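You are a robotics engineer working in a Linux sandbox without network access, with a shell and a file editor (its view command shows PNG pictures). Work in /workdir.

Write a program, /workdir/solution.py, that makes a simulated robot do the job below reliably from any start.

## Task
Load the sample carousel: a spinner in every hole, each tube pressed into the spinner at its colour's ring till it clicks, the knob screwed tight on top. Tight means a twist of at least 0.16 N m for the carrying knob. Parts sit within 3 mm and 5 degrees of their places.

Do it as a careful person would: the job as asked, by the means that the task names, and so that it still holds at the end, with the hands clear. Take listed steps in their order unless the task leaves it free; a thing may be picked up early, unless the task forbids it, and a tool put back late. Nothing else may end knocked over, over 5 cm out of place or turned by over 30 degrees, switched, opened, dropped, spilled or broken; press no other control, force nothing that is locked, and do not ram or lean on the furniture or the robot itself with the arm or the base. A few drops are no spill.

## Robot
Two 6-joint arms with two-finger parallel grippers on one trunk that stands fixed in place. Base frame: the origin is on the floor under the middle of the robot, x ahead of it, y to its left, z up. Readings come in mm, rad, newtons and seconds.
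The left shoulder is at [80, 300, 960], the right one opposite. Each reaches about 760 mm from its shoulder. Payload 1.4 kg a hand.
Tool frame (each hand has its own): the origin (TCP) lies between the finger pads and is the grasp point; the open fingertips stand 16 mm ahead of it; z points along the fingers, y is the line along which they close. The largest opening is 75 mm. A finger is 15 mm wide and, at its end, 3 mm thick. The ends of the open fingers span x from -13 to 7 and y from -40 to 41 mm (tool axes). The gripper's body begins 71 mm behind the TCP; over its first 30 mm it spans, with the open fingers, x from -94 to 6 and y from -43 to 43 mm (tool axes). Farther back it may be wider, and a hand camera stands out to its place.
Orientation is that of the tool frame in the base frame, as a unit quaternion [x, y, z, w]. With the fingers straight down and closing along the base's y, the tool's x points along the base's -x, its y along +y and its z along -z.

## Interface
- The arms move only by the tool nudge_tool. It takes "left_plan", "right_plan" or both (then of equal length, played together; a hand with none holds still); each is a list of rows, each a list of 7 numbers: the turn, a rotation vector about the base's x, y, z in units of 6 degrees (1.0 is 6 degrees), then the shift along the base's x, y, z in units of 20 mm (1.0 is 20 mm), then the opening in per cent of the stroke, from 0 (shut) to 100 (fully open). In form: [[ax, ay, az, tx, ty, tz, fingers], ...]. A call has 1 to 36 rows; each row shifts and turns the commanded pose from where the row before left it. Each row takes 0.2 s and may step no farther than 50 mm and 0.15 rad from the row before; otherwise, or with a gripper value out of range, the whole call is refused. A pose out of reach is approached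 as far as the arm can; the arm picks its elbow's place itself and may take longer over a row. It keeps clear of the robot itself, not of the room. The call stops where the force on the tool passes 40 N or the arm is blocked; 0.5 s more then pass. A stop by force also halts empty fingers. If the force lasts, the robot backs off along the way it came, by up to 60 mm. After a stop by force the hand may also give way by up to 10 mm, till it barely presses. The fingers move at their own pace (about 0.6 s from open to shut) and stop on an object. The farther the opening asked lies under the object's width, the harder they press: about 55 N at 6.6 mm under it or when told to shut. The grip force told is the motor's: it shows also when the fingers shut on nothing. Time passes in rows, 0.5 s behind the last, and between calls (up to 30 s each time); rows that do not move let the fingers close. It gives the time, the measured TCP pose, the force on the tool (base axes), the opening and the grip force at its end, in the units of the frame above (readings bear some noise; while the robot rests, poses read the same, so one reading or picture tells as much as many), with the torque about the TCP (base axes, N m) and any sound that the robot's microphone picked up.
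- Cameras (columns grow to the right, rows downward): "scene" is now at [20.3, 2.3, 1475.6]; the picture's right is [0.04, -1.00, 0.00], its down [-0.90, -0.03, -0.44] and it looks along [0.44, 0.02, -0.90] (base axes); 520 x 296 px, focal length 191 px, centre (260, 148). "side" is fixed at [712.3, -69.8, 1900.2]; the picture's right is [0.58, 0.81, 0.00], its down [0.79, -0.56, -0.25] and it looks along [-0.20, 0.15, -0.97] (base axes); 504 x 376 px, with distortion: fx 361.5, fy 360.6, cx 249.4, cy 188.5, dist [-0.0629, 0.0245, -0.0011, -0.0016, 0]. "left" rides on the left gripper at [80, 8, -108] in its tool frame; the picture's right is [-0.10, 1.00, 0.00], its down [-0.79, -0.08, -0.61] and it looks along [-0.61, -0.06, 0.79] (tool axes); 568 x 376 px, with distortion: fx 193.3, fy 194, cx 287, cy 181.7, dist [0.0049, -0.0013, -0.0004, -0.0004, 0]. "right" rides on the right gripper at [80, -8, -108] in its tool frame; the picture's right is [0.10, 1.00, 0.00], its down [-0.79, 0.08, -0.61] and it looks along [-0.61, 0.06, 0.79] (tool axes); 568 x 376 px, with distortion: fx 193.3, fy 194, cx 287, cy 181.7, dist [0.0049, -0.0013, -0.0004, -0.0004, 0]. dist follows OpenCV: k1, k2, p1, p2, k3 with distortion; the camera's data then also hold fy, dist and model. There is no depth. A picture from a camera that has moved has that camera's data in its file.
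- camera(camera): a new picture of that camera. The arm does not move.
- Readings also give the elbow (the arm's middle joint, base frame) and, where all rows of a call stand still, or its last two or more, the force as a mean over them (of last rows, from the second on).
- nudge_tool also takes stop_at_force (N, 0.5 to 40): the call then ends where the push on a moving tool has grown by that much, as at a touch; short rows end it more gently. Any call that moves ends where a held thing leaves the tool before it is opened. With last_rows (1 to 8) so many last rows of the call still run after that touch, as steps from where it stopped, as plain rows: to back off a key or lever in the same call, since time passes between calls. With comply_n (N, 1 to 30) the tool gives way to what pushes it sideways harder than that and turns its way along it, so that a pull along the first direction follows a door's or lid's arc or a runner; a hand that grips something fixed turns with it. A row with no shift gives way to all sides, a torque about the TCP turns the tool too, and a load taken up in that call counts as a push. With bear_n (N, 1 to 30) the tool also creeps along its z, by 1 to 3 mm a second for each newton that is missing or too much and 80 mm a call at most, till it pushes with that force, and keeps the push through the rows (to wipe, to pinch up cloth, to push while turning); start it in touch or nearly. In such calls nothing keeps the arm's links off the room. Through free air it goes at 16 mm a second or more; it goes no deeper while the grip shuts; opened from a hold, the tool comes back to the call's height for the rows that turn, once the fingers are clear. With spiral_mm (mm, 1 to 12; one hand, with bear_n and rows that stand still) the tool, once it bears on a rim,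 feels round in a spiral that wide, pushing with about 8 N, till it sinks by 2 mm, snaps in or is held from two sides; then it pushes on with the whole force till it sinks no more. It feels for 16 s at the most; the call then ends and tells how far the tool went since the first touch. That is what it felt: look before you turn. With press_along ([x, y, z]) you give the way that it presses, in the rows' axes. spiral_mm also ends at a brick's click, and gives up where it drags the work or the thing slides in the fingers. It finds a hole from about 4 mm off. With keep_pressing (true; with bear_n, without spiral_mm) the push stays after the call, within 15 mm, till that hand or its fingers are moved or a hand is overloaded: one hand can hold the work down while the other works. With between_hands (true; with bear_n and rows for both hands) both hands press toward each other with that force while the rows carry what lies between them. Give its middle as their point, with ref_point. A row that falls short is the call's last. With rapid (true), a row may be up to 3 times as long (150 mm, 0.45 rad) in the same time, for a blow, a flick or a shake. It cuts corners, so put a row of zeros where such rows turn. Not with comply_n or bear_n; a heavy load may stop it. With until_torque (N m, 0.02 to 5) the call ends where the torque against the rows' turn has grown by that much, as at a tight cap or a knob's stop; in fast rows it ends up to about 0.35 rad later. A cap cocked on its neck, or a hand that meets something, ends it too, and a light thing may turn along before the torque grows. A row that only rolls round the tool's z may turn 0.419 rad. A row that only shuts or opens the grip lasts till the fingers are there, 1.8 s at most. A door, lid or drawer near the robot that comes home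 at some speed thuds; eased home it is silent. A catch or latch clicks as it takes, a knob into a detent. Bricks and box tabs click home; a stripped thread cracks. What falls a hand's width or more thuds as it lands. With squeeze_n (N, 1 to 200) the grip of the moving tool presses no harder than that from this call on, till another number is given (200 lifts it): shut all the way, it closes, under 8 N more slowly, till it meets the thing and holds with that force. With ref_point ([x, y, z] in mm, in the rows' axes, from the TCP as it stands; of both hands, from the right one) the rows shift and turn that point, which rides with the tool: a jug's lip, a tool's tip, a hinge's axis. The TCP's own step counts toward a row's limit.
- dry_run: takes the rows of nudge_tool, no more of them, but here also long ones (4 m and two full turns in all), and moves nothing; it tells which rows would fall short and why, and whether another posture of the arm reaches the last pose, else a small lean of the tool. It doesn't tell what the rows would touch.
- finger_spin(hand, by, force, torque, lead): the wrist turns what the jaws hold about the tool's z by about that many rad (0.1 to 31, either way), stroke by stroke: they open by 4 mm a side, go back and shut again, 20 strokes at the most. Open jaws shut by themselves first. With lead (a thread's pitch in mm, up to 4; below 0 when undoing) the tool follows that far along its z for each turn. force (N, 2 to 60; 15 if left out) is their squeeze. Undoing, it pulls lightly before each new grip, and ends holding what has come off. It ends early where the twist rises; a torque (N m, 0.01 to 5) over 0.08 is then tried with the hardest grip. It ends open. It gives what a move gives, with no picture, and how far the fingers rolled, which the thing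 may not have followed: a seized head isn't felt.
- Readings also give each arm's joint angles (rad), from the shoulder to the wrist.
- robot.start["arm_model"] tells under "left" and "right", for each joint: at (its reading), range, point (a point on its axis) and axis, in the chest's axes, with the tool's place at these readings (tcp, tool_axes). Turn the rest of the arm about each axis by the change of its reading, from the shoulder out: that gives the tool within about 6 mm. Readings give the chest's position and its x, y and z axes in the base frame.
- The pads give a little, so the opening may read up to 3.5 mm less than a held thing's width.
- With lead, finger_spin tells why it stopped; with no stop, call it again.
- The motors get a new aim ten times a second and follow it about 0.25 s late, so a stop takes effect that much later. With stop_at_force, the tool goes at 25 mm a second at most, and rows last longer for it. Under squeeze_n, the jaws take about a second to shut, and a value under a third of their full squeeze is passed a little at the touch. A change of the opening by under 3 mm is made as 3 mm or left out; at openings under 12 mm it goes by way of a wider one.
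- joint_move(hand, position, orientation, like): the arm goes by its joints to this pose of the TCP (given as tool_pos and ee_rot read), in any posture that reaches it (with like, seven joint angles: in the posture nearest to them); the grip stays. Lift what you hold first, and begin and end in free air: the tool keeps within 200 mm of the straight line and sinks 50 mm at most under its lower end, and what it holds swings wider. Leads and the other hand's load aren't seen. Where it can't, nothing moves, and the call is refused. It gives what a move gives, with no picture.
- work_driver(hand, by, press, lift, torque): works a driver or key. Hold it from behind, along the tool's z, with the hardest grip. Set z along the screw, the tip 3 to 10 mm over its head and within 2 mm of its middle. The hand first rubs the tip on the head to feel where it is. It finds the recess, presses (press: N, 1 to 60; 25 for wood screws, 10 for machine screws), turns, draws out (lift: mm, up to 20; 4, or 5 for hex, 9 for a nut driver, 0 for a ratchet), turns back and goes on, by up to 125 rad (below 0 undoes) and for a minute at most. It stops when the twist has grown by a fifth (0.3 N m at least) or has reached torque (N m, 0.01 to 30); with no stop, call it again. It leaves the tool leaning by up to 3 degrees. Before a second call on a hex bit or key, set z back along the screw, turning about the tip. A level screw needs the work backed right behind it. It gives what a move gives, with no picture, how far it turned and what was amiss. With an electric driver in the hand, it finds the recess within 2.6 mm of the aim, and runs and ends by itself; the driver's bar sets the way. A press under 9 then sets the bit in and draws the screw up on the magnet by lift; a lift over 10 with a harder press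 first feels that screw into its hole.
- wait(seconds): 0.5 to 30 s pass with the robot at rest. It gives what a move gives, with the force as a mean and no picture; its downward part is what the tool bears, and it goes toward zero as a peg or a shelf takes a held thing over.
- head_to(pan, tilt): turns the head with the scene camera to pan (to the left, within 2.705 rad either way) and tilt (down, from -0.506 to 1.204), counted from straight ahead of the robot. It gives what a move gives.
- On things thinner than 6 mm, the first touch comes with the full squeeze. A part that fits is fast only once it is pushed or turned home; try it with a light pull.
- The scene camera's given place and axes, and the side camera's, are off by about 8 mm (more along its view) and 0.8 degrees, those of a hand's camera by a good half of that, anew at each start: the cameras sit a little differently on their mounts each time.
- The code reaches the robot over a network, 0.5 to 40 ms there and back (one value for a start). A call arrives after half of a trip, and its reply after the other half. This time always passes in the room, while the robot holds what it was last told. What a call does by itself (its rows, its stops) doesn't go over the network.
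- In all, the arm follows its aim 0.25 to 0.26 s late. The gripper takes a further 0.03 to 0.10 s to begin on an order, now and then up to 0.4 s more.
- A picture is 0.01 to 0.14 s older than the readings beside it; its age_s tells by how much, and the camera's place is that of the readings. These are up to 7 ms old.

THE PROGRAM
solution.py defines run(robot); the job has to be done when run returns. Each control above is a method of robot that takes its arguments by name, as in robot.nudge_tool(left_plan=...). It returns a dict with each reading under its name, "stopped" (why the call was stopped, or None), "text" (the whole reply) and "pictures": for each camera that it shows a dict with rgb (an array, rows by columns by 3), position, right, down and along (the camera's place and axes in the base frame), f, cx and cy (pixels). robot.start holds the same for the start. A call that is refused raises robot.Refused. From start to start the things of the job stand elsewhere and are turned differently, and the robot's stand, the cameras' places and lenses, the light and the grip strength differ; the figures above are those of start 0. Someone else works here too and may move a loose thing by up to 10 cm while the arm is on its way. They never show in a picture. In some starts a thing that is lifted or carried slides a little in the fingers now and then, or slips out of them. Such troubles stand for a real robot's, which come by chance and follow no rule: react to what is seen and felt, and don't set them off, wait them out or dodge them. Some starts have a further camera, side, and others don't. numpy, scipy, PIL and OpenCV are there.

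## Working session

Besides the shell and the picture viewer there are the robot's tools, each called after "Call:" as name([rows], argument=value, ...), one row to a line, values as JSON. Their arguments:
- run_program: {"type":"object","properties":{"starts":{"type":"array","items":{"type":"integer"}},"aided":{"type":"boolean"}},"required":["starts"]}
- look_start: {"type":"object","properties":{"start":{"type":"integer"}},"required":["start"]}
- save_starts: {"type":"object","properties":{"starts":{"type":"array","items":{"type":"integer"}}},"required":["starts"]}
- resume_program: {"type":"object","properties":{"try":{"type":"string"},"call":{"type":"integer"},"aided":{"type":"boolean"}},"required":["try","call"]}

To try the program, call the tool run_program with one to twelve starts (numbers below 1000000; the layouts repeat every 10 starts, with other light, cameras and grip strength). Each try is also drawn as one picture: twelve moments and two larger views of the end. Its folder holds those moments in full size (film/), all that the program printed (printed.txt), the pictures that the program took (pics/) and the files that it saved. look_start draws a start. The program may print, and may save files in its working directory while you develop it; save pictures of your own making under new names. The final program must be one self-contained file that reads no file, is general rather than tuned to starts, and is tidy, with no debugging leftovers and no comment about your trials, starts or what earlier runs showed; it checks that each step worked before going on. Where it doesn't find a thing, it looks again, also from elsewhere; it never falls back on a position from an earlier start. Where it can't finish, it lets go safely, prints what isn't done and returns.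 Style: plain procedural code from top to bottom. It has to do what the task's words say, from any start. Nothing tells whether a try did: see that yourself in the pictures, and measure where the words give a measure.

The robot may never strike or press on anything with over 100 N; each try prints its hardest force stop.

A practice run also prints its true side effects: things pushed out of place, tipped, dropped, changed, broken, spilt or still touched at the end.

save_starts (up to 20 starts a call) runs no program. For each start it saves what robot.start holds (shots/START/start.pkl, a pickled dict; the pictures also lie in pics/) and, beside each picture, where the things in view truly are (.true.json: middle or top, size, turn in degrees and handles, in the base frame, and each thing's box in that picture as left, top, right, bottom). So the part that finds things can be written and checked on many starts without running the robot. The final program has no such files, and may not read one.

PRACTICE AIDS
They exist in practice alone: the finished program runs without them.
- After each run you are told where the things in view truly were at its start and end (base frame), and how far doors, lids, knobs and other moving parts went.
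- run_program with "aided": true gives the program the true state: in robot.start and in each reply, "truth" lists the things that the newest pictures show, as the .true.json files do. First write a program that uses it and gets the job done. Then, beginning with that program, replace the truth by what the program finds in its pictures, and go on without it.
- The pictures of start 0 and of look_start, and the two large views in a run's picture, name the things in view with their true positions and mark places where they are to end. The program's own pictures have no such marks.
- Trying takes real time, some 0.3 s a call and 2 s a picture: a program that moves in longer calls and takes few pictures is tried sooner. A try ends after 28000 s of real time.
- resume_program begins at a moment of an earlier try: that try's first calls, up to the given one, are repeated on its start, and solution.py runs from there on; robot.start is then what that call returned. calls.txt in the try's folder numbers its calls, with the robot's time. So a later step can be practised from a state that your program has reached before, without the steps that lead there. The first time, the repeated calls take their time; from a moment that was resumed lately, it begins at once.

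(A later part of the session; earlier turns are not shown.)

```bash
cd /workdir && cat > /tmp/g.sh <<'E'
cat $@ | awk '/^PLAN/{printf "%s%s>%s %s c%s t%s d%.0f", substr($2,1,3),($3~/[0-9]/?$3:""),$(NF-7),substr($(NF-6),1,1),$(NF-4),int($(NF-2)),$NF} /^lowered/{printf " e%.0f | ", $NF} /calls|SETBACK|TIGHTEN|OUT OF|PULL/{print}'
E
(NOTE=1 timeout 550 python mock.py 0,-40 1,-40 3,-20 > /tmp/m6.txt 2>&1 & NOTE=1 timeout 550 python mock.py 6,-40 8,-40 7,-40 > /tmp/m9.txt 2>&1; wait); sh /tmp/g.sh /tmp/m6.txt /tmp/m9.txt
```

```text
spi8>3 l c0.53 t54 d39 e56 | spi7>4 l c0.52 t51 d34 e53 | spi6>2 l c0.38 t45 d39 e76 | spi4>5 l c0.71 t51 d34 e49 | spi5>1 l c0.32 t51 d39 e102 | spi3>6 l c0.38 t51 d39 e80 | spi2>0 l c0.40 t48 d39 e102 | spi1>7 l c0.32 t51 d39 e98 | gre>3 r c1.50 t66 d91 e49 | whi>4 r c0.50 t60 d124 e49 | yel>2 r c1.01 t66 d107 e51 | pur>5 r c0.85 t51 d124 e53 | blu>1 r c0.47 t57 d124 e55 | ora>6 r c0.46 t51 d124 e74 | red>0 r c0.46 t51 d124 e65 | bla>7 r c0.46 t51 d124 e77 | kno>None l c0.22 t51 d8 e74 | TIGHTEN left 66.00 132.00
0,-40 calls 696 rows 5268 42s
spi8>3 l c0.58 t63 d39 e54 | spi7>4 l c0.85 t57 d23 e47 | spi6>2 l c0.37 t48 d39 e67 | spi5>5 l c0.78 t69 d39 e50 | spi4>1 l c0.34 t48 d39 e87 | spi3>6 l c0.36 t48 d39 e60 | spi2>0 l c0.38 t45 d39 e88 | spi1>7 l c0.32 t51 d39 e88 | gre>3 l c0.96 t78 d124 e66 | whi>4 r c0.79 t75 d124 e50 | yel>2 l c0.47 t54 d124 e51 | pur>5 l c1.20 t66 d107 e49 | blu>1 r c0.52 t66 d124 e56 | ora>6 r c0.46 t51 d124 e54 | red>0 r c0.46 t54 d124 e54 | bla>7 r c0.46 t51 d124 e61 | kno>None l c0.21 t51 d8 e62 | TIGHTEN left 72.00 126.00
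1,-40 calls 699 rows 5380 38s
spi5>3 l c0.62 t45 d34 e48 | spi6>4 l c0.34 t45 d39 e49 | spi1>2 l c0.36 t48 d39 e84 | spi7>5 l c0.52 t51 d39 e50 | spi2>1 l c0.34 t48 d39 e101 | spi3>6 l c0.33 t48 d39 e86 | spi8>0 l c0.32 t51 d39 e112 | spi4>7 l c0.32 t51 d39 e106 | gre>3 l c0.85 t66 d124 e65 | whi>4 r c0.58 t69 d124 e54 | yel>2 l c0.46 t51 d124 e64 | pur>5 l c1.43 t57 d124 e59 | blu>1 r c0.53 t66 d124 e50 | ora>6 r c0.46 t51 d124 e60 | red>0 r c0.47 t57 d124 e58 | bla>7 r c0.46 t51 d124 e62 | kno>None l c0.20 t51 d8 e80 | TIGHTEN left 60.00 132.00
3,-20 calls 695 rows 5296 37s
spi8>4 l c1.03 t60 d18 e53 | spi7>3 l c0.68 t63 d39 e54 | spi6>5 l c0.99 t57 d18 e51 | spi5>2 l c0.32 t51 d39 e73 | spi4>6 l c0.38 t48 d39 e52 | spi3>1 l c0.38 t45 d39 e82 | spi2>7 l c0.40 t45 d39 e74 | spi1>0 l c0.32 t51 d39 e95 | whi>4 r c0.78 t78 d124 e52 | gre>3 l c1.08 t87 d124 e77 | pur>5 r c4.24 t57 d124 e43 | yel>2 l c0.48 t60 d124 e66 | ora>6 r c0.46 t51 d124 e56 | blu>1 r c0.49 t63 d124 e55 | bla>7 r c0.46 t51 d124 e64 | red>0 r c0.46 t54 d124 e59 | kno>None r c0.24 t51 d8 e52 | TIGHTEN left 78.00 126.00
6,-40 calls 715 rows 5428 49s
spi8>3 l c0.57 t54 d39 e55 | spi7>4 l c0.44 t48 d39 e56 | spi6>2 l c0.37 t45 d39 e80 | spi5>5 l c0.57 t48 d34 e54 | spi4>1 l c0.35 t48 d39 e101 | spi3>6 l c0.37 t48 d39 e83 | spi2>0 l c0.39 t48 d39 e107 | spi1>7 l c0.32 t51 d39 e104 | gre>3 r c1.92 t72 d74 e50 | whi>4 r c0.75 t66 d124 e54 | yel>2 l c0.46 t51 d124 e66 | pur>5 r c0.85 t54 d124 e52 | blu>1 r c0.56 t63 d124 e56 | ora>6 r c0.46 t51 d124 e66 | red>0 r c0.46 t51 d124 e53 | bla>7 r c0.46 t51 d124 e69 | kno>None l c1.09 t51 d8 e79 | TIGHTEN left 60.00 132.00
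8,-40 calls 701 rows 5239 38s
spi6>3 l c0.56 t51 d39 e49 | spi5>4 l c0.46 t51 d34 e53 | spi7>2 l c0.34 t48 d39 e82 | spi8>5 l c0.68 t51 d34 e48 | spi2>1 l c0.38 t51 d39 e102 | spi1>6 l c0.33 t54 d39 e84 | spi3>0 l c0.35 t48 d39 e102 | spi4>7 l c0.32 t51 d39 e98 | gre>3 r c1.88 t69 d74 e50 | whi>4 r c0.54 t63 d124 e50 | yel>2 l c0.46 t51 d124 e61 | pur>5 r c0.78 t54 d124 e55 | blu>1 r c0.48 t60 d124 e58 | ora>6 r c0.46 t51 d124 e69 | red>0 r c0.46 t51 d124 e62 | bla>7 r c0.46 t51 d124 e74 | kno>None l c0.21 t51 d8 e74 | TIGHTEN left 72.00 132.00
7,-40 calls 696 rows 5223 38s
```

```bash
cd /workdir; ls; wc -l src/*; cat src/p4_motion.py
```

```text
an1.py
an2.py
an3.py
an4.py
ba0.py
ba1.pkl
ba1.py
build.py
dev.py
e1.py
e2.py
e3.py
e4.py
ed.py
explore_lib.py
fitfinger.py
guard.pkl
kin.py
mock.py
pics
runs
shots
solution.py
src
src_bak1
src_bak2
start0
sub.py
t1.py
t10.py
t11.py
t12.py
t13.py
t14.py
t15.py
t16.py
t17.py
t18.py
t19.py
t2.py
t20.py
t21.py
t22.py
t23.py
t24.py
t25.py
t26.py
t27.py
t28.py
t29.py
t3.py
t30.py
t4.py
t5.py
t6.py
t7.py
t8.py
t9.py
tools.py
v
vis0.py
x1.py
x2.py
x3.py
x4.py
x5.py
x6.py
x7.py
x8.py
x9.py
   55 src/devhooks.py
  218 src/p1_base.py
  182 src/p2_model.py
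  384 src/p3_vision.py
  253 src/p4_motion.py
   83 src/p5_search.py
  253 src/p6_look.py
  382 src/p7_handle.py
   92 src/p8_knob.py
   73 src/p9_run.py
 1975 total


# ---------------------------------------------------------------- keeping clear

class Setback(Exception):
    """A step did not work as planned."""


def hand_balls(s, hand, opening, loaded):
    """Balls in the tool frame that fill a hand and, if loaded, the part that it holds."""
    finger = FINGER_BALLS + [0, opening / 2, 0, 0]
    balls = [finger, finger * [1, -1, 1, 1], BODY_BALLS,
             [CAMERA_BALL * [1, np.sign(s.arms[hand].eye[1]), 1, 1]]]
    tcp, rot = true_tool(s, hand)[:2]
    for name in carried_by(s, hand) if loaded else []:
        origin, axes, _ = pose(s, name)
        for low, high, radius in CYLINDERS_FOR_CLEARANCE[kind_of(name)]:
            for height in np.arange(low + min(radius, 5), high, 12):
                balls.append([[*(origin + height * axes[:, 2] - tcp) @ rot, radius]])
    return np.vstack(balls)


def arm_balls(s, hand, q, balls):
    """The centres and radii of the balls that fill a whole arm, at each row of joint angles."""
    tcp, rot, _, points, _ = true_tool(s, hand, np.atleast_2d(q))
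    share = np.linspace(0, 1, 6)[:, None]
    elbow, wrist = points[:, 2:3], points[:, 3:4]
    centres = [tcp[:, None] + balls[:, :3] @ rot.swapaxes(1, 2), elbow + share * (wrist - elbow),
               elbow + share[1:3] * (points[:, 1:2] - elbow)]
    return np.concatenate(centres, 1), np.concatenate([balls[:, 3], [48, 42, 36, 36, 36, 40, 42, 42]])


def obstacles(s, hand, ignore=(), postures=None):
    """What an arm has to keep clear of, as padded cylinders, boxes and half spaces.

    The other arm counts where it is, or else in each of the given postures.
    """
    known = {}
    rows = [[0, 0, 700, *UP, 850, 55, 0], [*s.arms[hand].points[0] + [10, 0, -50], *UP, 100, 25, 35]]
    boxes = [(np.array([62.0, 0.0, 832.0]), np.eye(3), np.array([122.0, 428.0, 35.0]))]
    walls = [[*UP, -pose(s, "bench")[0][2]]] + s.walls
    for name in sorted(bodies(s) - set(ignore)):
        origin, rot, _ = pose(s, name, known)
        if name in BLOCKS:
            half = np.array(BLOCKS[name][:3]) * [1, 1, 0.5]
            if name == "tube rack" and not s.parts.keys() & TUBES:
                half[2] = (RACK_FLOOR + TUBE_LEN) / 2
            boxes.append((origin + half * UP, rot, half))
        elif root_of(s, name) not in HANDS:
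            rows += [[*origin + low * rot[:, 2], *rot[:, 2], high - low, radius, 0]
                     for low, high, radius in CYLINDERS_FOR_CLEARANCE[kind_of(name)]]
    arm = s.arms[other(hand)]
    for q in [arm.q] if postures is None else postures:
        centres, radii = arm_balls(s, other(hand), q, hand_balls(s, other(hand), arm.opening, True))
        rows += [[*centre, *UP, 0, 0, radius + 28] for centre, radius in zip(centres[0], radii)]
    return SimpleNamespace(cylinders=np.array(rows, np.float32), boxes=boxes, walls=np.array(walls))


def outside(excess):
    """The signed distance to a solid, from how far a point lies beyond it along each of its axes."""
    return (np.sqrt(sum(np.maximum(e, 0) ** 2 for e in excess))
            + np.minimum(np.max(excess, axis=0), 0))


def clearance(s, hand, q, balls, things):
    """The least gap between the arm and the obstacles at each row of joint angles, up to 40."""
    centres, radii = arm_balls(s, hand, q, balls)
    gaps = np.minimum((centres @ things.walls[:, :3].T + things.walls[:, 3]).min(2) - radii, 40)
    for middle, rot, half in things.boxes:
        excess = np.abs((centres - middle) @ rot) - half
        gaps = np.minimum(gaps, outside(np.moveaxis(excess, 2, 0)) - radii)
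    low, high = centres.min((0, 1)) - 90, centres.max((0, 1)) + 90
    centres = centres.astype(np.float32)
    for row in things.cylinders:
        axis, (length, radius, pad) = row[3:6], row[6:]
        middle, extent = row[:3] + axis * length / 2, np.abs(axis) * length / 2 + radius + pad
        if (middle + extent > low).all() and (middle - extent < high).all():
            off = centres - middle
            along = off @ axis
            across = np.sqrt(np.maximum(np.einsum("nki,nki->nk", off, off) - along ** 2, 0))
            gaps = np.minimum(gaps, outside([across - radius, np.abs(along) - length / 2]) - pad - radii)
    return gaps.min(1)


def effort(a, b):
    """About how far the hand and the arm travel between two postures, in mm."""
    return length_of((b - a) * [550, 500, 400, 240, 200, 130])


def between(a, b, step):
    return np.linspace(a, b, int(effort(a, b) / step) + 2)[1:]


def route(s, hand, goal):
    """Postures that lead to the goal through free air, by a raised or drawn-in way if need be."""
    arm, things = s.arms[hand], obstacles(s, hand)
    balls = hand_balls(s, hand, max(arm.opening, arm.order), True)
    ends = np.array([arm.q, goal])
    end_gaps = clearance(s, hand, ends, balls, things)
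    tcps, rots = true_tool(s, hand, ends)[:2]
    rise, back, tilt = combinations([0, 30, 60, 100, 150, 220], [0, 50, 120, 200], [0, 0.3])
    stops = []
    for end, tcp, rot in zip(ends, tcps, rots):
        outward = unit((tcp - arm.points[0]) * [1, 1, 0])
        q = joints_for(s, hand, tcp + np.outer(rise, UP) - np.outer(back, outward),
                       turn(np.outer(tilt, np.cross(outward, UP))) @ rot)[1:]
        q = q[room_of(arm, q) > 0.05]
        stops.append([end, *q[clearance(s, hand, q, balls, things) > 15]] if len(q) else [end])
    ways = sorted(([ends[0], a, b, goal] for a in stops[0] for b in stops[1]),
                  key=lambda way: sum(effort(a, b) for a, b in zip(way, way[1:])))
    shortfalls = {}

    def shortfall(a, b):
        key = a.tobytes() + b.tobytes()
        if key not in shortfalls:
            q = between(a, b, 14)
            away = length_of(true_tool(s, hand, q)[0][:, None] - tcps)
            needed = np.minimum((end_gaps - 2 + 0.25 * np.maximum(away - 15, 0)).min(1), 25)
            shortfalls[key] = (needed - clearance(s, hand, q, balls, things)).max()
        return shortfalls[key]

    for allowed in (0, 8):
        for way in ways[:400]:
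            if all(shortfall(way[k], way[k + 1]) <= allowed for k in (0, 2, 1)):
                return np.vstack([between(a, b, 36) for a, b in zip(way, way[1:]) if effort(a, b) > 0.1]
                                 or [goal[None]])
    raise Setback(f"no free way for the {hand} arm")


# ---------------------------------------------------------------- moving

def send(s, hand, aims, orders=None, **options):
    """Play joint commands, with an opening for each, as the rows of as few calls as possible."""
    arm = s.arms[hand]
    orders = [arm.order] * len(aims) if orders is None else orders
    path, openings = [arm.aim], []
    for aim, order in zip(aims, orders):
        tcp, rot = forward(arm, np.array([path[-1], aim]))[:2]
        count = int(max(length_of(tcp[1] - tcp[0]) / 45, length_of(turn_between(*rot)) / 0.135)) + 1
        path += list(np.linspace(path[-1], aim, count + 1)[1:])
        openings += [np.clip(order / OPEN * 100, 0, 100)] * count
    tcp, rot = forward(arm, np.array(path))[:2]
    rows = np.column_stack([turn_between(rot[:-1], rot[1:]) / (6 * DEG), np.diff(tcp, axis=0) / 20,
                            openings]).round(6)
    arm.aim, arm.order, fell_short = path[-1], orders[-1], False
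    for part in np.array_split(rows, -(-len(rows) // 36)):
        reply = s.robot.nudge_tool(**{hand + "_plan": part.tolist()}, **options)
        take_readings(s, reply)
        arm.calls += 1
        fell_short |= "out of reach" in reply["text"]
        if reply["stopped"]:
            retake_command(s, hand)
            raise Setback(f"the {hand} arm stopped: {reply['stopped']}")
    if fell_short:
        retake_command(s, hand)


def retake_command(s, hand):
    """Set an arm's command anew, to where the arm is: stops shift it, and the rows' errors add up."""
    arm = s.arms[hand]
    arm.aim = np.clip(arm.q + lag_at(arm, arm.q).mean(0), arm.low - 0.05, arm.high - 0.02)
    tcp, rot = forward(arm, arm.aim)[:2]
    try:
        take_readings(s, s.robot.joint_move(hand=hand, position=tcp.tolist(), like=np.insert(arm.aim, 2, 0).tolist(),
                                            orientation=Rotation.from_matrix(rot).as_quat().tolist()))
        arm.calls = 0
    except s.robot.Refused as refusal:  #DEV
        note("REFUSED", refusal)  #DEV
        arm.calls = np.inf  #DEV
    except s.robot.Refused:
        arm.calls = np.inf


def lag_at(arm, q):
    """How far each joint's command has to run ahead of it, down and up its range, in a posture."""
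    return arm.lag + LAG_GROWTH * (length_of((forward(arm, q)[0] - arm.points[0])[:2]) / 400 - 1.05)


def commands_along(arm, path):
    """Commands that lead the joints along a path, each running ahead of its joint by the friction."""
    aims, lag, at, way = [], arm.aim - arm.q, arm.q, np.zeros(6, int)
    for q in path:
        way = np.where(np.abs(q - at) > 0.04 * DEG, np.sign(q - at), way).astype(int)
        lag = np.where(way != 0, lag_at(arm, q)[(way + 1) // 2, range(6)], lag)
        at = np.where(np.abs(q - at) > 0.04 * DEG, q, at)
        aims.append(at + lag)
    return np.array(aims), way


def follow(s, hand, path, free=True, ease=0.8):
    """Move along a path of postures, and at its end ease the commands' lead by a share.

    A move through free air also measures the friction anew, and backs off if it ends in a touch.
    """
    arm, start = s.arms[hand], s.arms[hand].q
    aims, way = commands_along(arm, path)
    taken_up = start + 0.85 * (aims[0] - path[0]) + 0.15 * (arm.aim - start)
    lag = lag_at(arm, path[-1])
    rest = np.where(way != 0, (1 - ease) * aims[-1] + ease * (path[-1] + lag.mean(0)), aims[-1])
    send(s, hand, [taken_up, *aims, *[aims[-1]] * 3, rest])
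    if free and length_of(s.now[hand + "_ft_force"]) > 14:
        back = np.vstack([start, path])[::-1]
        send(s, hand, back[:np.searchsorted(np.cumsum(effort(back[:-1], back[1:])), 50) + 2])
        raise Setback(f"the {hand} hand met something")
    if free and 0 < arm.calls < np.inf and arm.q[2] > 52 * DEG:
        friction_note(s, hand, start, path, aims, way)  #DEV
        side = (way + 1) // 2, range(6)
        arm.lag[side] += 0.3 * np.clip(aims[-1] - arm.q - lag[side], -DEG, DEG) * (way != 0)
        arm.lag = np.clip(arm.lag, LAG - 0.6 * np.abs(LAG), LAG + 0.6 * np.abs(LAG))
    note("follow", hand, "n", len(path), "move", (path[-1] - start) / DEG, "miss", (arm.q - path[-1]) / DEG,  #DEV
         "mm", forward(arm, arm.q)[0] - forward(arm, path[-1])[0])  #DEV


def line(s, hand, tcp, rot, step):
    """The postures along a straight line from where the tool truly is to a pose."""
    here, axes = true_tool(s, hand)[:2]
    rotation = turn_between(axes, rot)
    count = int(max(length_of(tcp - here), 200 * length_of(rotation)) / step) + 1
    share = np.linspace(0, 1, count + 1)[1:, None]
    path = joints_for(s, hand, here + share * (tcp - here), turn(share * rotation) @ axes)
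    if room_of(s.arms[hand], path).min() < -0.05:
        raise Setback(f"a pose is out of the {hand} arm's reach")
    return path


def glide(s, hand, tcp, rot=None, step=12, free=True):
    follow(s, hand, line(s, hand, tcp, true_tool(s, hand)[1] if rot is None else rot, step), free)


def rise(s, hand, height):
    """Lift a hand straight up by as much of a height as its arm reaches."""
    tcp, rot = true_tool(s, hand)[:2]
    path = joints_for(s, hand, tcp + np.outer(np.linspace(0, height, int(height / 8) + 2)[1:], UP), rot)
    follow(s, hand, path[:max(np.cumprod(room_of(s.arms[hand], path) > -0.05).sum(), 1)], free=False)


def travel(s, hand, goal):
    """Go to a posture through free air."""
    arm = s.arms[hand]
    for _ in range(2):
        if arm.calls > 8:
            retake_command(s, hand)
        follow(s, hand, route(s, hand, goal))
        if effort(arm.q, goal) < 45:
            return
    raise Setback(f"the {hand} arm fell short of its goal")


def set_fingers(s, hand, opening, squeeze=None):
    arm = s.arms[hand]
    options = {} if squeeze is None else {"squeeze_n": squeeze}
    if squeeze is not None or abs(arm.order - opening) > 1 or abs(arm.opening - opening) > 3:
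        send(s, hand, [arm.aim] * 4, [opening] * 4, **options)
```

```bash
cd /workdir; cat src/p7_handle.py
```

```text
# ---------------------------------------------------------------- planning a transfer

TILTS = np.r_[12:33:7, 33:91:3] * DEG
ASIDES = np.arange(-70, 71, 7) * DEG
APPROACH, HOVER, GAP = 45.0, 30.0, 14.0
# How far a part may have slid and turned in the fingers during a long move.
SLIDE = np.array([1.5, 0.1, 1.5, 0.003, 0.04])
# For each sort of part: the height on it at which it is gripped, its width there, the opening
# round it, the squeeze, and how far it is lifted to come clear of its rack.
GRIPS = {"spinner": SimpleNamespace(height=66.0, width=25.0, opening=42.0, squeeze=25, lift=62.0, tolerance=0.8, entry=6),
         "tube": SimpleNamespace(height=151.0, width=12.0, opening=32.0, squeeze=25, lift=78.0, tolerance=0.45, entry=6),
         "knob": SimpleNamespace(height=24.0, width=35.0, opening=54.0, squeeze=25, lift=50.0, tolerance=0.6, entry=1)}


def grip_of(name):
    return GRIPS["tube" if name in TUBES else kind_of(name)]


def place_for(s, name, hole):
    """Where a part goes: the body that takes it, the height of the mouth there, and how deep it sinks."""
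    if name in SPINNERS:
        return SimpleNamespace(on="carousel", at=HOLES[hole], mouth=PLATE_Z, depth=STEM_LEN, hole=hole)
    if name in TUBES:
        return SimpleNamespace(on=spinner_at(s, hole), at=(0, 0), mouth=SPINNER_LEN, depth=COLLAR_FOOT, hole=hole)
    return SimpleNamespace(on="carousel", at=(0, 0), mouth=STUD_Z, depth=STUD_Z - POST_Z, hole=None)


def spinner_at(s, hole):
    for name in SPINNERS:
        if name in s.parts and s.parts[name].on == "carousel" and s.parts[name].slot == hole:
            return name
    return None


def mouth_of(s, place):
    return point_on(s, place.on, place.mouth, place.at)


def stances(s, hand, point):
    """The tool's axes for each tilt and each direction from which a hand may come at a point."""
    tilt, aside = combinations(TILTS, ASIDES)
    return tool_axes(bearing(point - s.arms[hand].points[0]) + aside, tilt)


def strain(s, hand, tcp, rot, balls, things, wanted=None):
    """A cost for each pose that grows near the joints' limits and near obstacles."""
    q = joints_for(s, hand, np.broadcast_to(tcp, (len(rot), 3)), rot)
    room, cost = room_of(s.arms[hand], q), np.full(len(rot), np.inf)
    ok = (room > 0.02) & (True if wanted is None else wanted)
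    if ok.any():
        gap = clearance(s, hand, q[ok], balls, things)
        cost[ok] = (np.maximum(1 - room[ok] / 0.35, 0) ** 2 + 4 * np.maximum(1 - gap / 12, 0) ** 2
                    + np.where(gap < 2, np.inf, 0) + 0.25 * (q[ok, 4] - np.pi / 2) ** 2)
    return cost


def plan_transfer(s, hand, name, place):
    """The best way for a hand to take an upright part to its place, tilted alike at both ends.

    A nearly straight elbow at the mouth is shunned, as it makes the arm's small moves erratic.
    """
    grip = grip_of(name)
    things = obstacles(s, hand, [name], postures=[])
    balls = hand_balls(s, hand, grip.opening, False)
    source, mouth = point_on(s, name, grip.height), mouth_of(s, place)
    takes, puts = stances(s, hand, source), stances(s, hand, mouth)
    take = strain(s, hand, source, takes, balls, things)
    for tcp in (source - APPROACH * takes[:, :, 2], source + grip.lift * UP):
        take += 0.5 * strain(s, hand, tcp, takes, balls, things, np.isfinite(take))
    hover = strain(s, hand, mouth + (grip.height + HOVER) * UP, puts, balls, things)
    elbow = joints_for(s, hand, np.tile(mouth + (grip.height + 5) * UP, (len(puts), 1)), puts)[:, 2]
    hover += np.maximum((52 * DEG - elbow) / (10 * DEG), 0) ** 2
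    balls = hand_balls(s, hand, grip.width + 14, False)
    depths = np.linspace(min(place.depth - 2, 0.14 * place.depth + 5), place.depth - 2, 8)
    lowered = [hover]
    for depth in depths:
        lowered.append(strain(s, hand, mouth + (grip.height - depth) * UP, puts, balls, things,
                              np.isfinite(lowered[-1])))
    lowered = hover + np.array(lowered[1:]) + 0.025 * (place.depth - depths)[:, None]
    take, put_cost = (c.reshape(len(TILTS), -1) for c in (take, lowered.min(0)))
    total = take.min(1) + put_cost.min(1) + 0.5 * (TILTS - 50 * DEG) ** 2
    t = np.argmin(total)
    a, b = t * len(ASIDES) + take[t].argmin(), t * len(ASIDES) + put_cost[t].argmin()
    return SimpleNamespace(hand=hand, name=name, place=place, cost=total[t], take=takes[a], put=puts[b],
                           tilt=TILTS[t], depth=depths[lowered[:, b].argmin()])


def best_transfer(s, names, hole):
    """The part among these, and the plan, for the easiest transfer; near parts and hands come first."""
    choices = sorted(((name, hand) for name in names for hand in HANDS),
                     key=lambda c: length_of(point_on(s, c[0]) - s.arms[c[1]].points[1]))
    plans = []
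    for name, hand in choices:
        plans.append(plan_transfer(s, hand, name, place_for(s, name, hole)))
        if plans[-1].cost < 1.2:
            break
    plan = min(plans, key=lambda plan: plan.cost)
    note("PLAN", plan.name, "to", hole, plan.hand, "cost", plan.cost, "tilt", plan.tilt / DEG, "depth", plan.depth)  #DEV
    if not np.isfinite(plan.cost):
        raise Setback(f"no hand can bring the {kind_of(plan.name)} to its place")
    return plan


# ---------------------------------------------------------------- taking a part

def go_first(s, hand, goal):
    """Travel to a posture; the other arm is folded if it stands near the way."""
    way = np.linspace(s.arms[hand].q, goal, 5)[1:]
    things = obstacles(s, other(hand), bodies(s), way)
    things.boxes, things.walls = [], things.walls[:1]
    if clearance(s, other(hand), s.arms[other(hand)].q, hand_balls(s, other(hand), OPEN, True), things)[0] < 20:
        fold(s, other(hand))
    try:
        route(s, hand, goal)
    except Setback:
        fold(s, other(hand))
    travel(s, hand, goal)


def hold(s, hand, name, height):
    """Say that a part, where it is now, lies between a hand's pads."""
    tcp, rot = true_tool(s, hand)[:2]
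    origin, axes, _ = pose(s, name)
    axis = unit(axes[:, 2] @ rot * [1, 0, 1])
    seat_part(s, name, hand, (origin + height * axes[:, 2] - tcp) @ rot * [1, 0, 1], [0.8, 0.3, 0.6, 0.01, 0.015],
              pivot=height, axes=np.column_stack([np.cross([0, 1, 0], axis), [0, 1, 0], axis]))


def holds(s, hand, name):
    return -5 < s.arms[hand].opening - grip_of(name).width < 3


def check_grip(s, hand, name):
    if not holds(s, hand, name):
        raise Setback(f"the {name} is not between the fingers")


def reach_round(s, hand, name, height, rot, tolerance):
    """Bring the open fingers, from close by, round a part at a height on it."""
    for _ in range(4):
        glide(s, hand, point_on(s, name, height), rot, step=9)
        expect(s, hand, name)
        miss = point_on(s, name, height) - true_tool(s, hand)[0]
        note("reach miss", miss @ rot)  #DEV
        if length_of(miss) < tolerance:
            return
        tolerance += 0.7
    raise Setback(f"the fingers did not get round the {name}")


def come_near(s, hand, name, tcp, rot, opening):
    """Bring a hand to a pose near a part and make sure that the part is there."""
    set_fingers(s, hand, opening)
    go_first(s, hand, joints_for(s, hand, tcp, rot))
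    expect(s, hand, name)


def take(s, plan):
    hand, name, grip, rot = plan.hand, plan.name, grip_of(plan.name), plan.take
    before = lambda: point_on(s, name, grip.height) - APPROACH * rot[:, 2]
    come_near(s, hand, name, before(), rot, grip.opening)
    if length_of(np.cross(before() - true_tool(s, hand)[0], rot[:, 2])) > 4:
        glide(s, hand, before(), rot)
    reach_round(s, hand, name, grip.height, rot, 2.5)
    set_fingers(s, hand, 0, grip.squeeze)
    note("gripped", s.arms[hand].opening, s.now[hand + "_grip_force"])  #DEV
    check_grip(s, hand, name)
    hold(s, hand, name, grip.height)
    rise(s, hand, grip.lift)
    check_grip(s, hand, name)
    loosen(s, name, SLIDE)
    look(s, hand)
    note("in hand", s.x[s.index[name]] / [1, 1, 1, DEG, DEG])  #DEV


# ---------------------------------------------------------------- setting a part in

def upright_at(s, hand, name, foot, rot):
    """The tool's pose, near the axes rot, that stands the part it holds upright on a point."""
    tcp, axes = true_tool(s, hand)[:2]
    origin, part_axes, _ = pose(s, name)
    rot = turn(np.cross(rot @ (part_axes[:, 2] @ axes), UP)) @ rot
    return foot + rot @ ((tcp - origin) @ axes), rot


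def entry_miss(s, hand, name, mouth):
    """By how much a held part's foot would miss a mouth if the shoulder alone lowered it.

    Also gives how each joint moves that landing point, and the shoulder's turn per mm down.
    """
    axes, points = true_tool(s, hand)[2:4]
    foot = point_on(s, name)
    moves = np.cross(axes, foot - points)
    slide, per_mm = moves[1] / moves[1, 2], -1 / moves[1, 2]
    miss = points[1] + turn(axes[1] * per_mm * (foot - mouth)[2]) @ (foot - points[1]) - mouth
    return (miss - slide * miss[2])[:2], (moves - np.outer(moves[:, 2], slide))[:, :2], per_mm


def steer(s, hand, name, place, tolerance):
    """Bring a held part's foot over its mouth by the wrist, in fading swings that beat its friction."""
    arm, wrist = s.arms[hand], np.array([0, 0, 0, 1, 1, 0])
    swings = np.array([2.2, -2.1, 2, -1.9, 1.8, -1.7, 1.6, -1.5, 1.4, -1.3, 1.2, -1.1, 1, 0, 0])
    aim = np.where(wrist, arm.q + arm.lag.mean(0), arm.aim)
    for _ in range(4):
        miss, moves, _ = entry_miss(s, hand, name, mouth_of(s, place))
        note("steer miss", miss, "gap", (point_on(s, name) - mouth_of(s, place))[2])  #DEV
        if length_of(miss) < tolerance or (point_on(s, name) - mouth_of(s, place))[2] < GAP - 7:
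            break
        aim[3:5] += np.linalg.solve(moves[3:5].T, -miss)
        way = arm.way
        send(s, hand, aim + np.outer(swings, wrist * np.diff(LAG, axis=0)[0] / 2))
        arm.way = np.where(wrist, way, arm.way)


def lower_by_shoulder(s, hand, name, mouth, depth):
    per_mm = entry_miss(s, hand, name, mouth)[2]
    q, drop = s.arms[hand].q, (point_on(s, name) - mouth)[2] + depth
    follow(s, hand, between(q, q + [0, per_mm * drop, 0, 0, 0, 0], 3), free=False)


def pose_over(s, plan, height):
    """The tool's pose that holds a plan's part upright at a height over its mouth."""
    return upright_at(s, plan.hand, plan.name, mouth_of(s, plan.place) + height * UP, plan.put)


def watch(s, plan, side):
    """Set the other hand's camera where it sees the mouth and the part, across a bearing; gives its own."""
    name, watcher, mouth = plan.name, other(plan.hand), mouth_of(s, plan.place)
    busy = [joints_for(s, plan.hand, *pose_over(s, plan, height))
            for height in (HOVER + 10, -plan.depth / 2, -plan.depth - 45)]
    rim = level(np.arange(6) * np.pi / 3) * 14 - (8 if name in TUBES else 0) * UP
    sights = mouth + np.vstack([rim, np.outer(np.linspace(0.1, 0.85, 5) * grip_of(name).height, UP)])
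    busy.append(s.arms[plan.hand].q)
    set_fingers(s, watcher, OPEN)
    goal, azimuth = viewpoint(s, watcher, mouth + 15 * UP, sights, [160, 190, 225, 270, 320, 390, 470],
                              np.array([22, 14, 30, 38, 46]) * DEG, [side], busy,
                              [name, plan.place.on] if name in TUBES else [name])
    travel(s, watcher, goal)
    return azimuth


def line_up(s, plan):
    """Watch a held part and move it till it stands upright just over its mouth."""
    hand, name, tolerance = plan.hand, plan.name, grip_of(plan.name).tolerance
    for attempt in range(14):
        check_grip(s, hand, name)
        loosen(s, name, [0.2, 0.05, 0.2, 0.002, 0.003])
        look(s, hand)
        expect(s, other(hand), "carousel")
        mouth = mouth_of(s, plan.place)
        miss, gap = length_of(entry_miss(s, hand, name, mouth)[0]), (point_on(s, name) - mouth)[2]
        lean = length_of(pose(s, name)[1][:2, 2])
        note("line up: miss", entry_miss(s, hand, name, mouth)[0], "gap", gap, "lean", lean / DEG, "in hand", s.x[s.index[name]] / [1, 1, 1, DEG, DEG])  #DEV
        if miss < (1.4 + 0.07 * attempt) * tolerance and 2 < gap < GAP + 9 and lean < 2 * DEG:
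            return
        if miss > 5 or not GAP - 5 < gap < GAP + 8 or lean > 1.5 * DEG:
            glide(s, hand, *pose_over(s, plan, GAP))
        steer(s, hand, name, plan.place, tolerance)
    raise Setback(f"the {name} could not be lined up")


def enter(s, plan):
    """Lower a lined-up part a little way into its mouth; tells whether it went in."""
    hand, name, mouth = plan.hand, plan.name, mouth_of(s, plan.place)
    for _ in range(3):
        lower_by_shoulder(s, hand, name, mouth, 5)
        note("lowered to", point_on(s, name) - mouth, entry_miss(s, hand, name, mouth)[0], s.arms[hand].q[2] / DEG)  #DEV
        if (point_on(s, name) - mouth)[2] < -1:
            break
        if length_of(entry_miss(s, hand, name, mouth)[0]) > 3 * grip_of(name).tolerance:
            return False
    glide(s, hand, *pose_over(s, plan, -min(2 * grip_of(name).entry + 2, plan.depth)), step=4, free=False)
    loosen(s, name, SLIDE / 2)
    look(s, hand)
    look(s, other(hand))
    foot, axes, _ = pose(s, name)
    along = (foot - mouth_of(s, plan.place)) @ axes
    note("ENTER", along, "F", s.now[hand + "_ft_force"], "in hand", s.x[s.index[name]] / [1, 1, 1, DEG, DEG])  #DEV
    return along[2] < -grip_of(name).entry and length_of(along[:2]) < 2.5


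def set_in(s, plan):
    """Carry a held part to its place and lower it in as far as the hand can go."""
    hand, name = plan.hand, plan.name
    expect(s, other(hand), "carousel")
    go_first(s, hand, joints_for(s, hand, *pose_over(s, plan, HOVER)))
    side = watch(s, plan, bearing(plan.put[:, 2]))
    for attempt in range(8):
        loosen(s, name, SLIDE)
        line_up(s, plan)
        if attempt % 2 != (name in TUBES):
            side = watch(s, plan, side)
            line_up(s, plan)
        if enter(s, plan):
            return
        rise(s, hand, max(GAP - (point_on(s, name) - mouth_of(s, plan.place))[2], 8))
    raise Setback(f"the {name} did not go in")


def check_seat(s, hand, name):
    """Make sure with both hands' cameras that a part which a hand has let go sits in its place."""
    seen = [shown(look(s, camera), [name]) for camera in (other(hand), hand)]
    note("SEATED", name, np.array(seen).ravel(), s.x[s.index[name]] / [1, 1, 1, DEG, DEG])  #DEV
    if max(share * count for share, count in seen) < 8:
        note("SEAT DOUBT", name)  #DEV


def let_sink(s, plan):
    """Lower a part that has entered, let go of it, and see that it is seated."""
    hand, name, place = plan.hand, plan.name, plan.place
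    if (point_on(s, name) - mouth_of(s, place))[2] > 4 - plan.depth:
        glide(s, hand, *pose_over(s, plan, -plan.depth), step=5, free=False)
    note("LOWERED", point_on(s, name) - mouth_of(s, place), "of", plan.depth, s.now[hand + "_ft_force"])  #DEV
    set_fingers(s, hand, grip_of(name).width + 14)
    seat_part(s, name, place.on, [*place.at, place.mouth], [0.3, 0.3, 2, 0.012, 0.012], pivot=place.depth,
              slot=place.hole)
    rise(s, hand, 28)
    check_seat(s, hand, name)


# ---------------------------------------------------------------- pressing a tube home

STIFFNESS = np.array([80.0, 80.0, 80.0, 10.0, 10.0, 10.0])
# Where a tube that stands in its spinner can be gripped: the height, the width there, and a cost.
PRESS_GRIPS = ((152.0, 12.0, 0.0), (177.0, 8.0, 0.7))


def plan_press(s, name):
    """The best hand, grip and stance for pushing a tube down."""
    plans = []
    for hand in HANDS:
        things, balls = obstacles(s, hand, [name], postures=[]), hand_balls(s, hand, 26, False)
        above = point_on(s, name, TUBE_LEN + 30)
        rot = stances(s, hand, above)
        over = strain(s, hand, above, rot, balls, things)
        for height, width, cost in PRESS_GRIPS:
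            total = cost + 0.5 * over + strain(s, hand, point_on(s, name, height - 3), rot, balls, things, np.isfinite(over))
            total += 0.5 * (np.arccos(-rot[:, 2, 2]) - 40 * DEG) ** 2
            plans.append(SimpleNamespace(hand=hand, cost=total.min(), rot=rot[total.argmin()], height=height, width=width))
    return min(plans, key=lambda plan: plan.cost)


def push_aim(s, hand, q, force):
    """The joint command that makes the soft arm, held at the posture q, push straight down."""
    arm = s.arms[hand]
    tcp, _, axes, points = forward(arm, q)
    torque = np.cross(axes, points - tcp)[:, 2] / 1000
    friction = np.clip(torque / 0.05, -1, 1) * np.diff(lag_at(arm, q), axis=0)[0] / 2
    return q + lag_at(arm, q).mean(0) + friction * min(force / 3, 1) + force * torque / STIFFNESS


def press(s, name):
    """Push a tube that stands in its spinner down, harder each time, till it clicks."""
    plan = plan_press(s, name)
    hand, arm = plan.hand, s.arms[plan.hand]
    note("PRESS", name, hand, plan.cost, plan.height, np.arccos(-plan.rot[2, 2]) / DEG)  #DEV
    if not np.isfinite(plan.cost):
        raise Setback(f"no hand can press the {name}")
    come_near(s, hand, name, point_on(s, name, TUBE_LEN + 30), plan.rot, 26)
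    if length_of((point_on(s, name, TUBE_LEN) - true_tool(s, hand)[0])[:2]) > 4:
        glide(s, hand, point_on(s, name, TUBE_LEN + 30), plan.rot)
    reach_round(s, hand, name, plan.height, plan.rot, 2)
    set_fingers(s, hand, 0, 30)
    if not 3 < arm.opening < 15:
        raise Setback(f"the {name} is not between the fingers")
    q, start = arm.q, len(s.heard)
    clicked = lambda: "snap" in " ".join(s.heard[start:])
    for force in (11.5, 14, 17, 21):
        top = push_aim(s, hand, q, force)
        try:
            send(s, hand, [*np.linspace(arm.aim, top, 5)[1:], top, top, *np.linspace(top, push_aim(s, hand, q, 0), 5)])
        except Setback:
            break
        note("push", force, clicked(), (arm.q - q) / DEG, "opening", arm.opening, forward(arm, arm.q)[0] - forward(arm, q)[0])  #DEV
        if clicked():
            break
    set_fingers(s, hand, 26)
    rise(s, hand, TUBE_LEN + 25 - plan.height)
    if not clicked():
        raise Setback(f"the {name} did not click")
```

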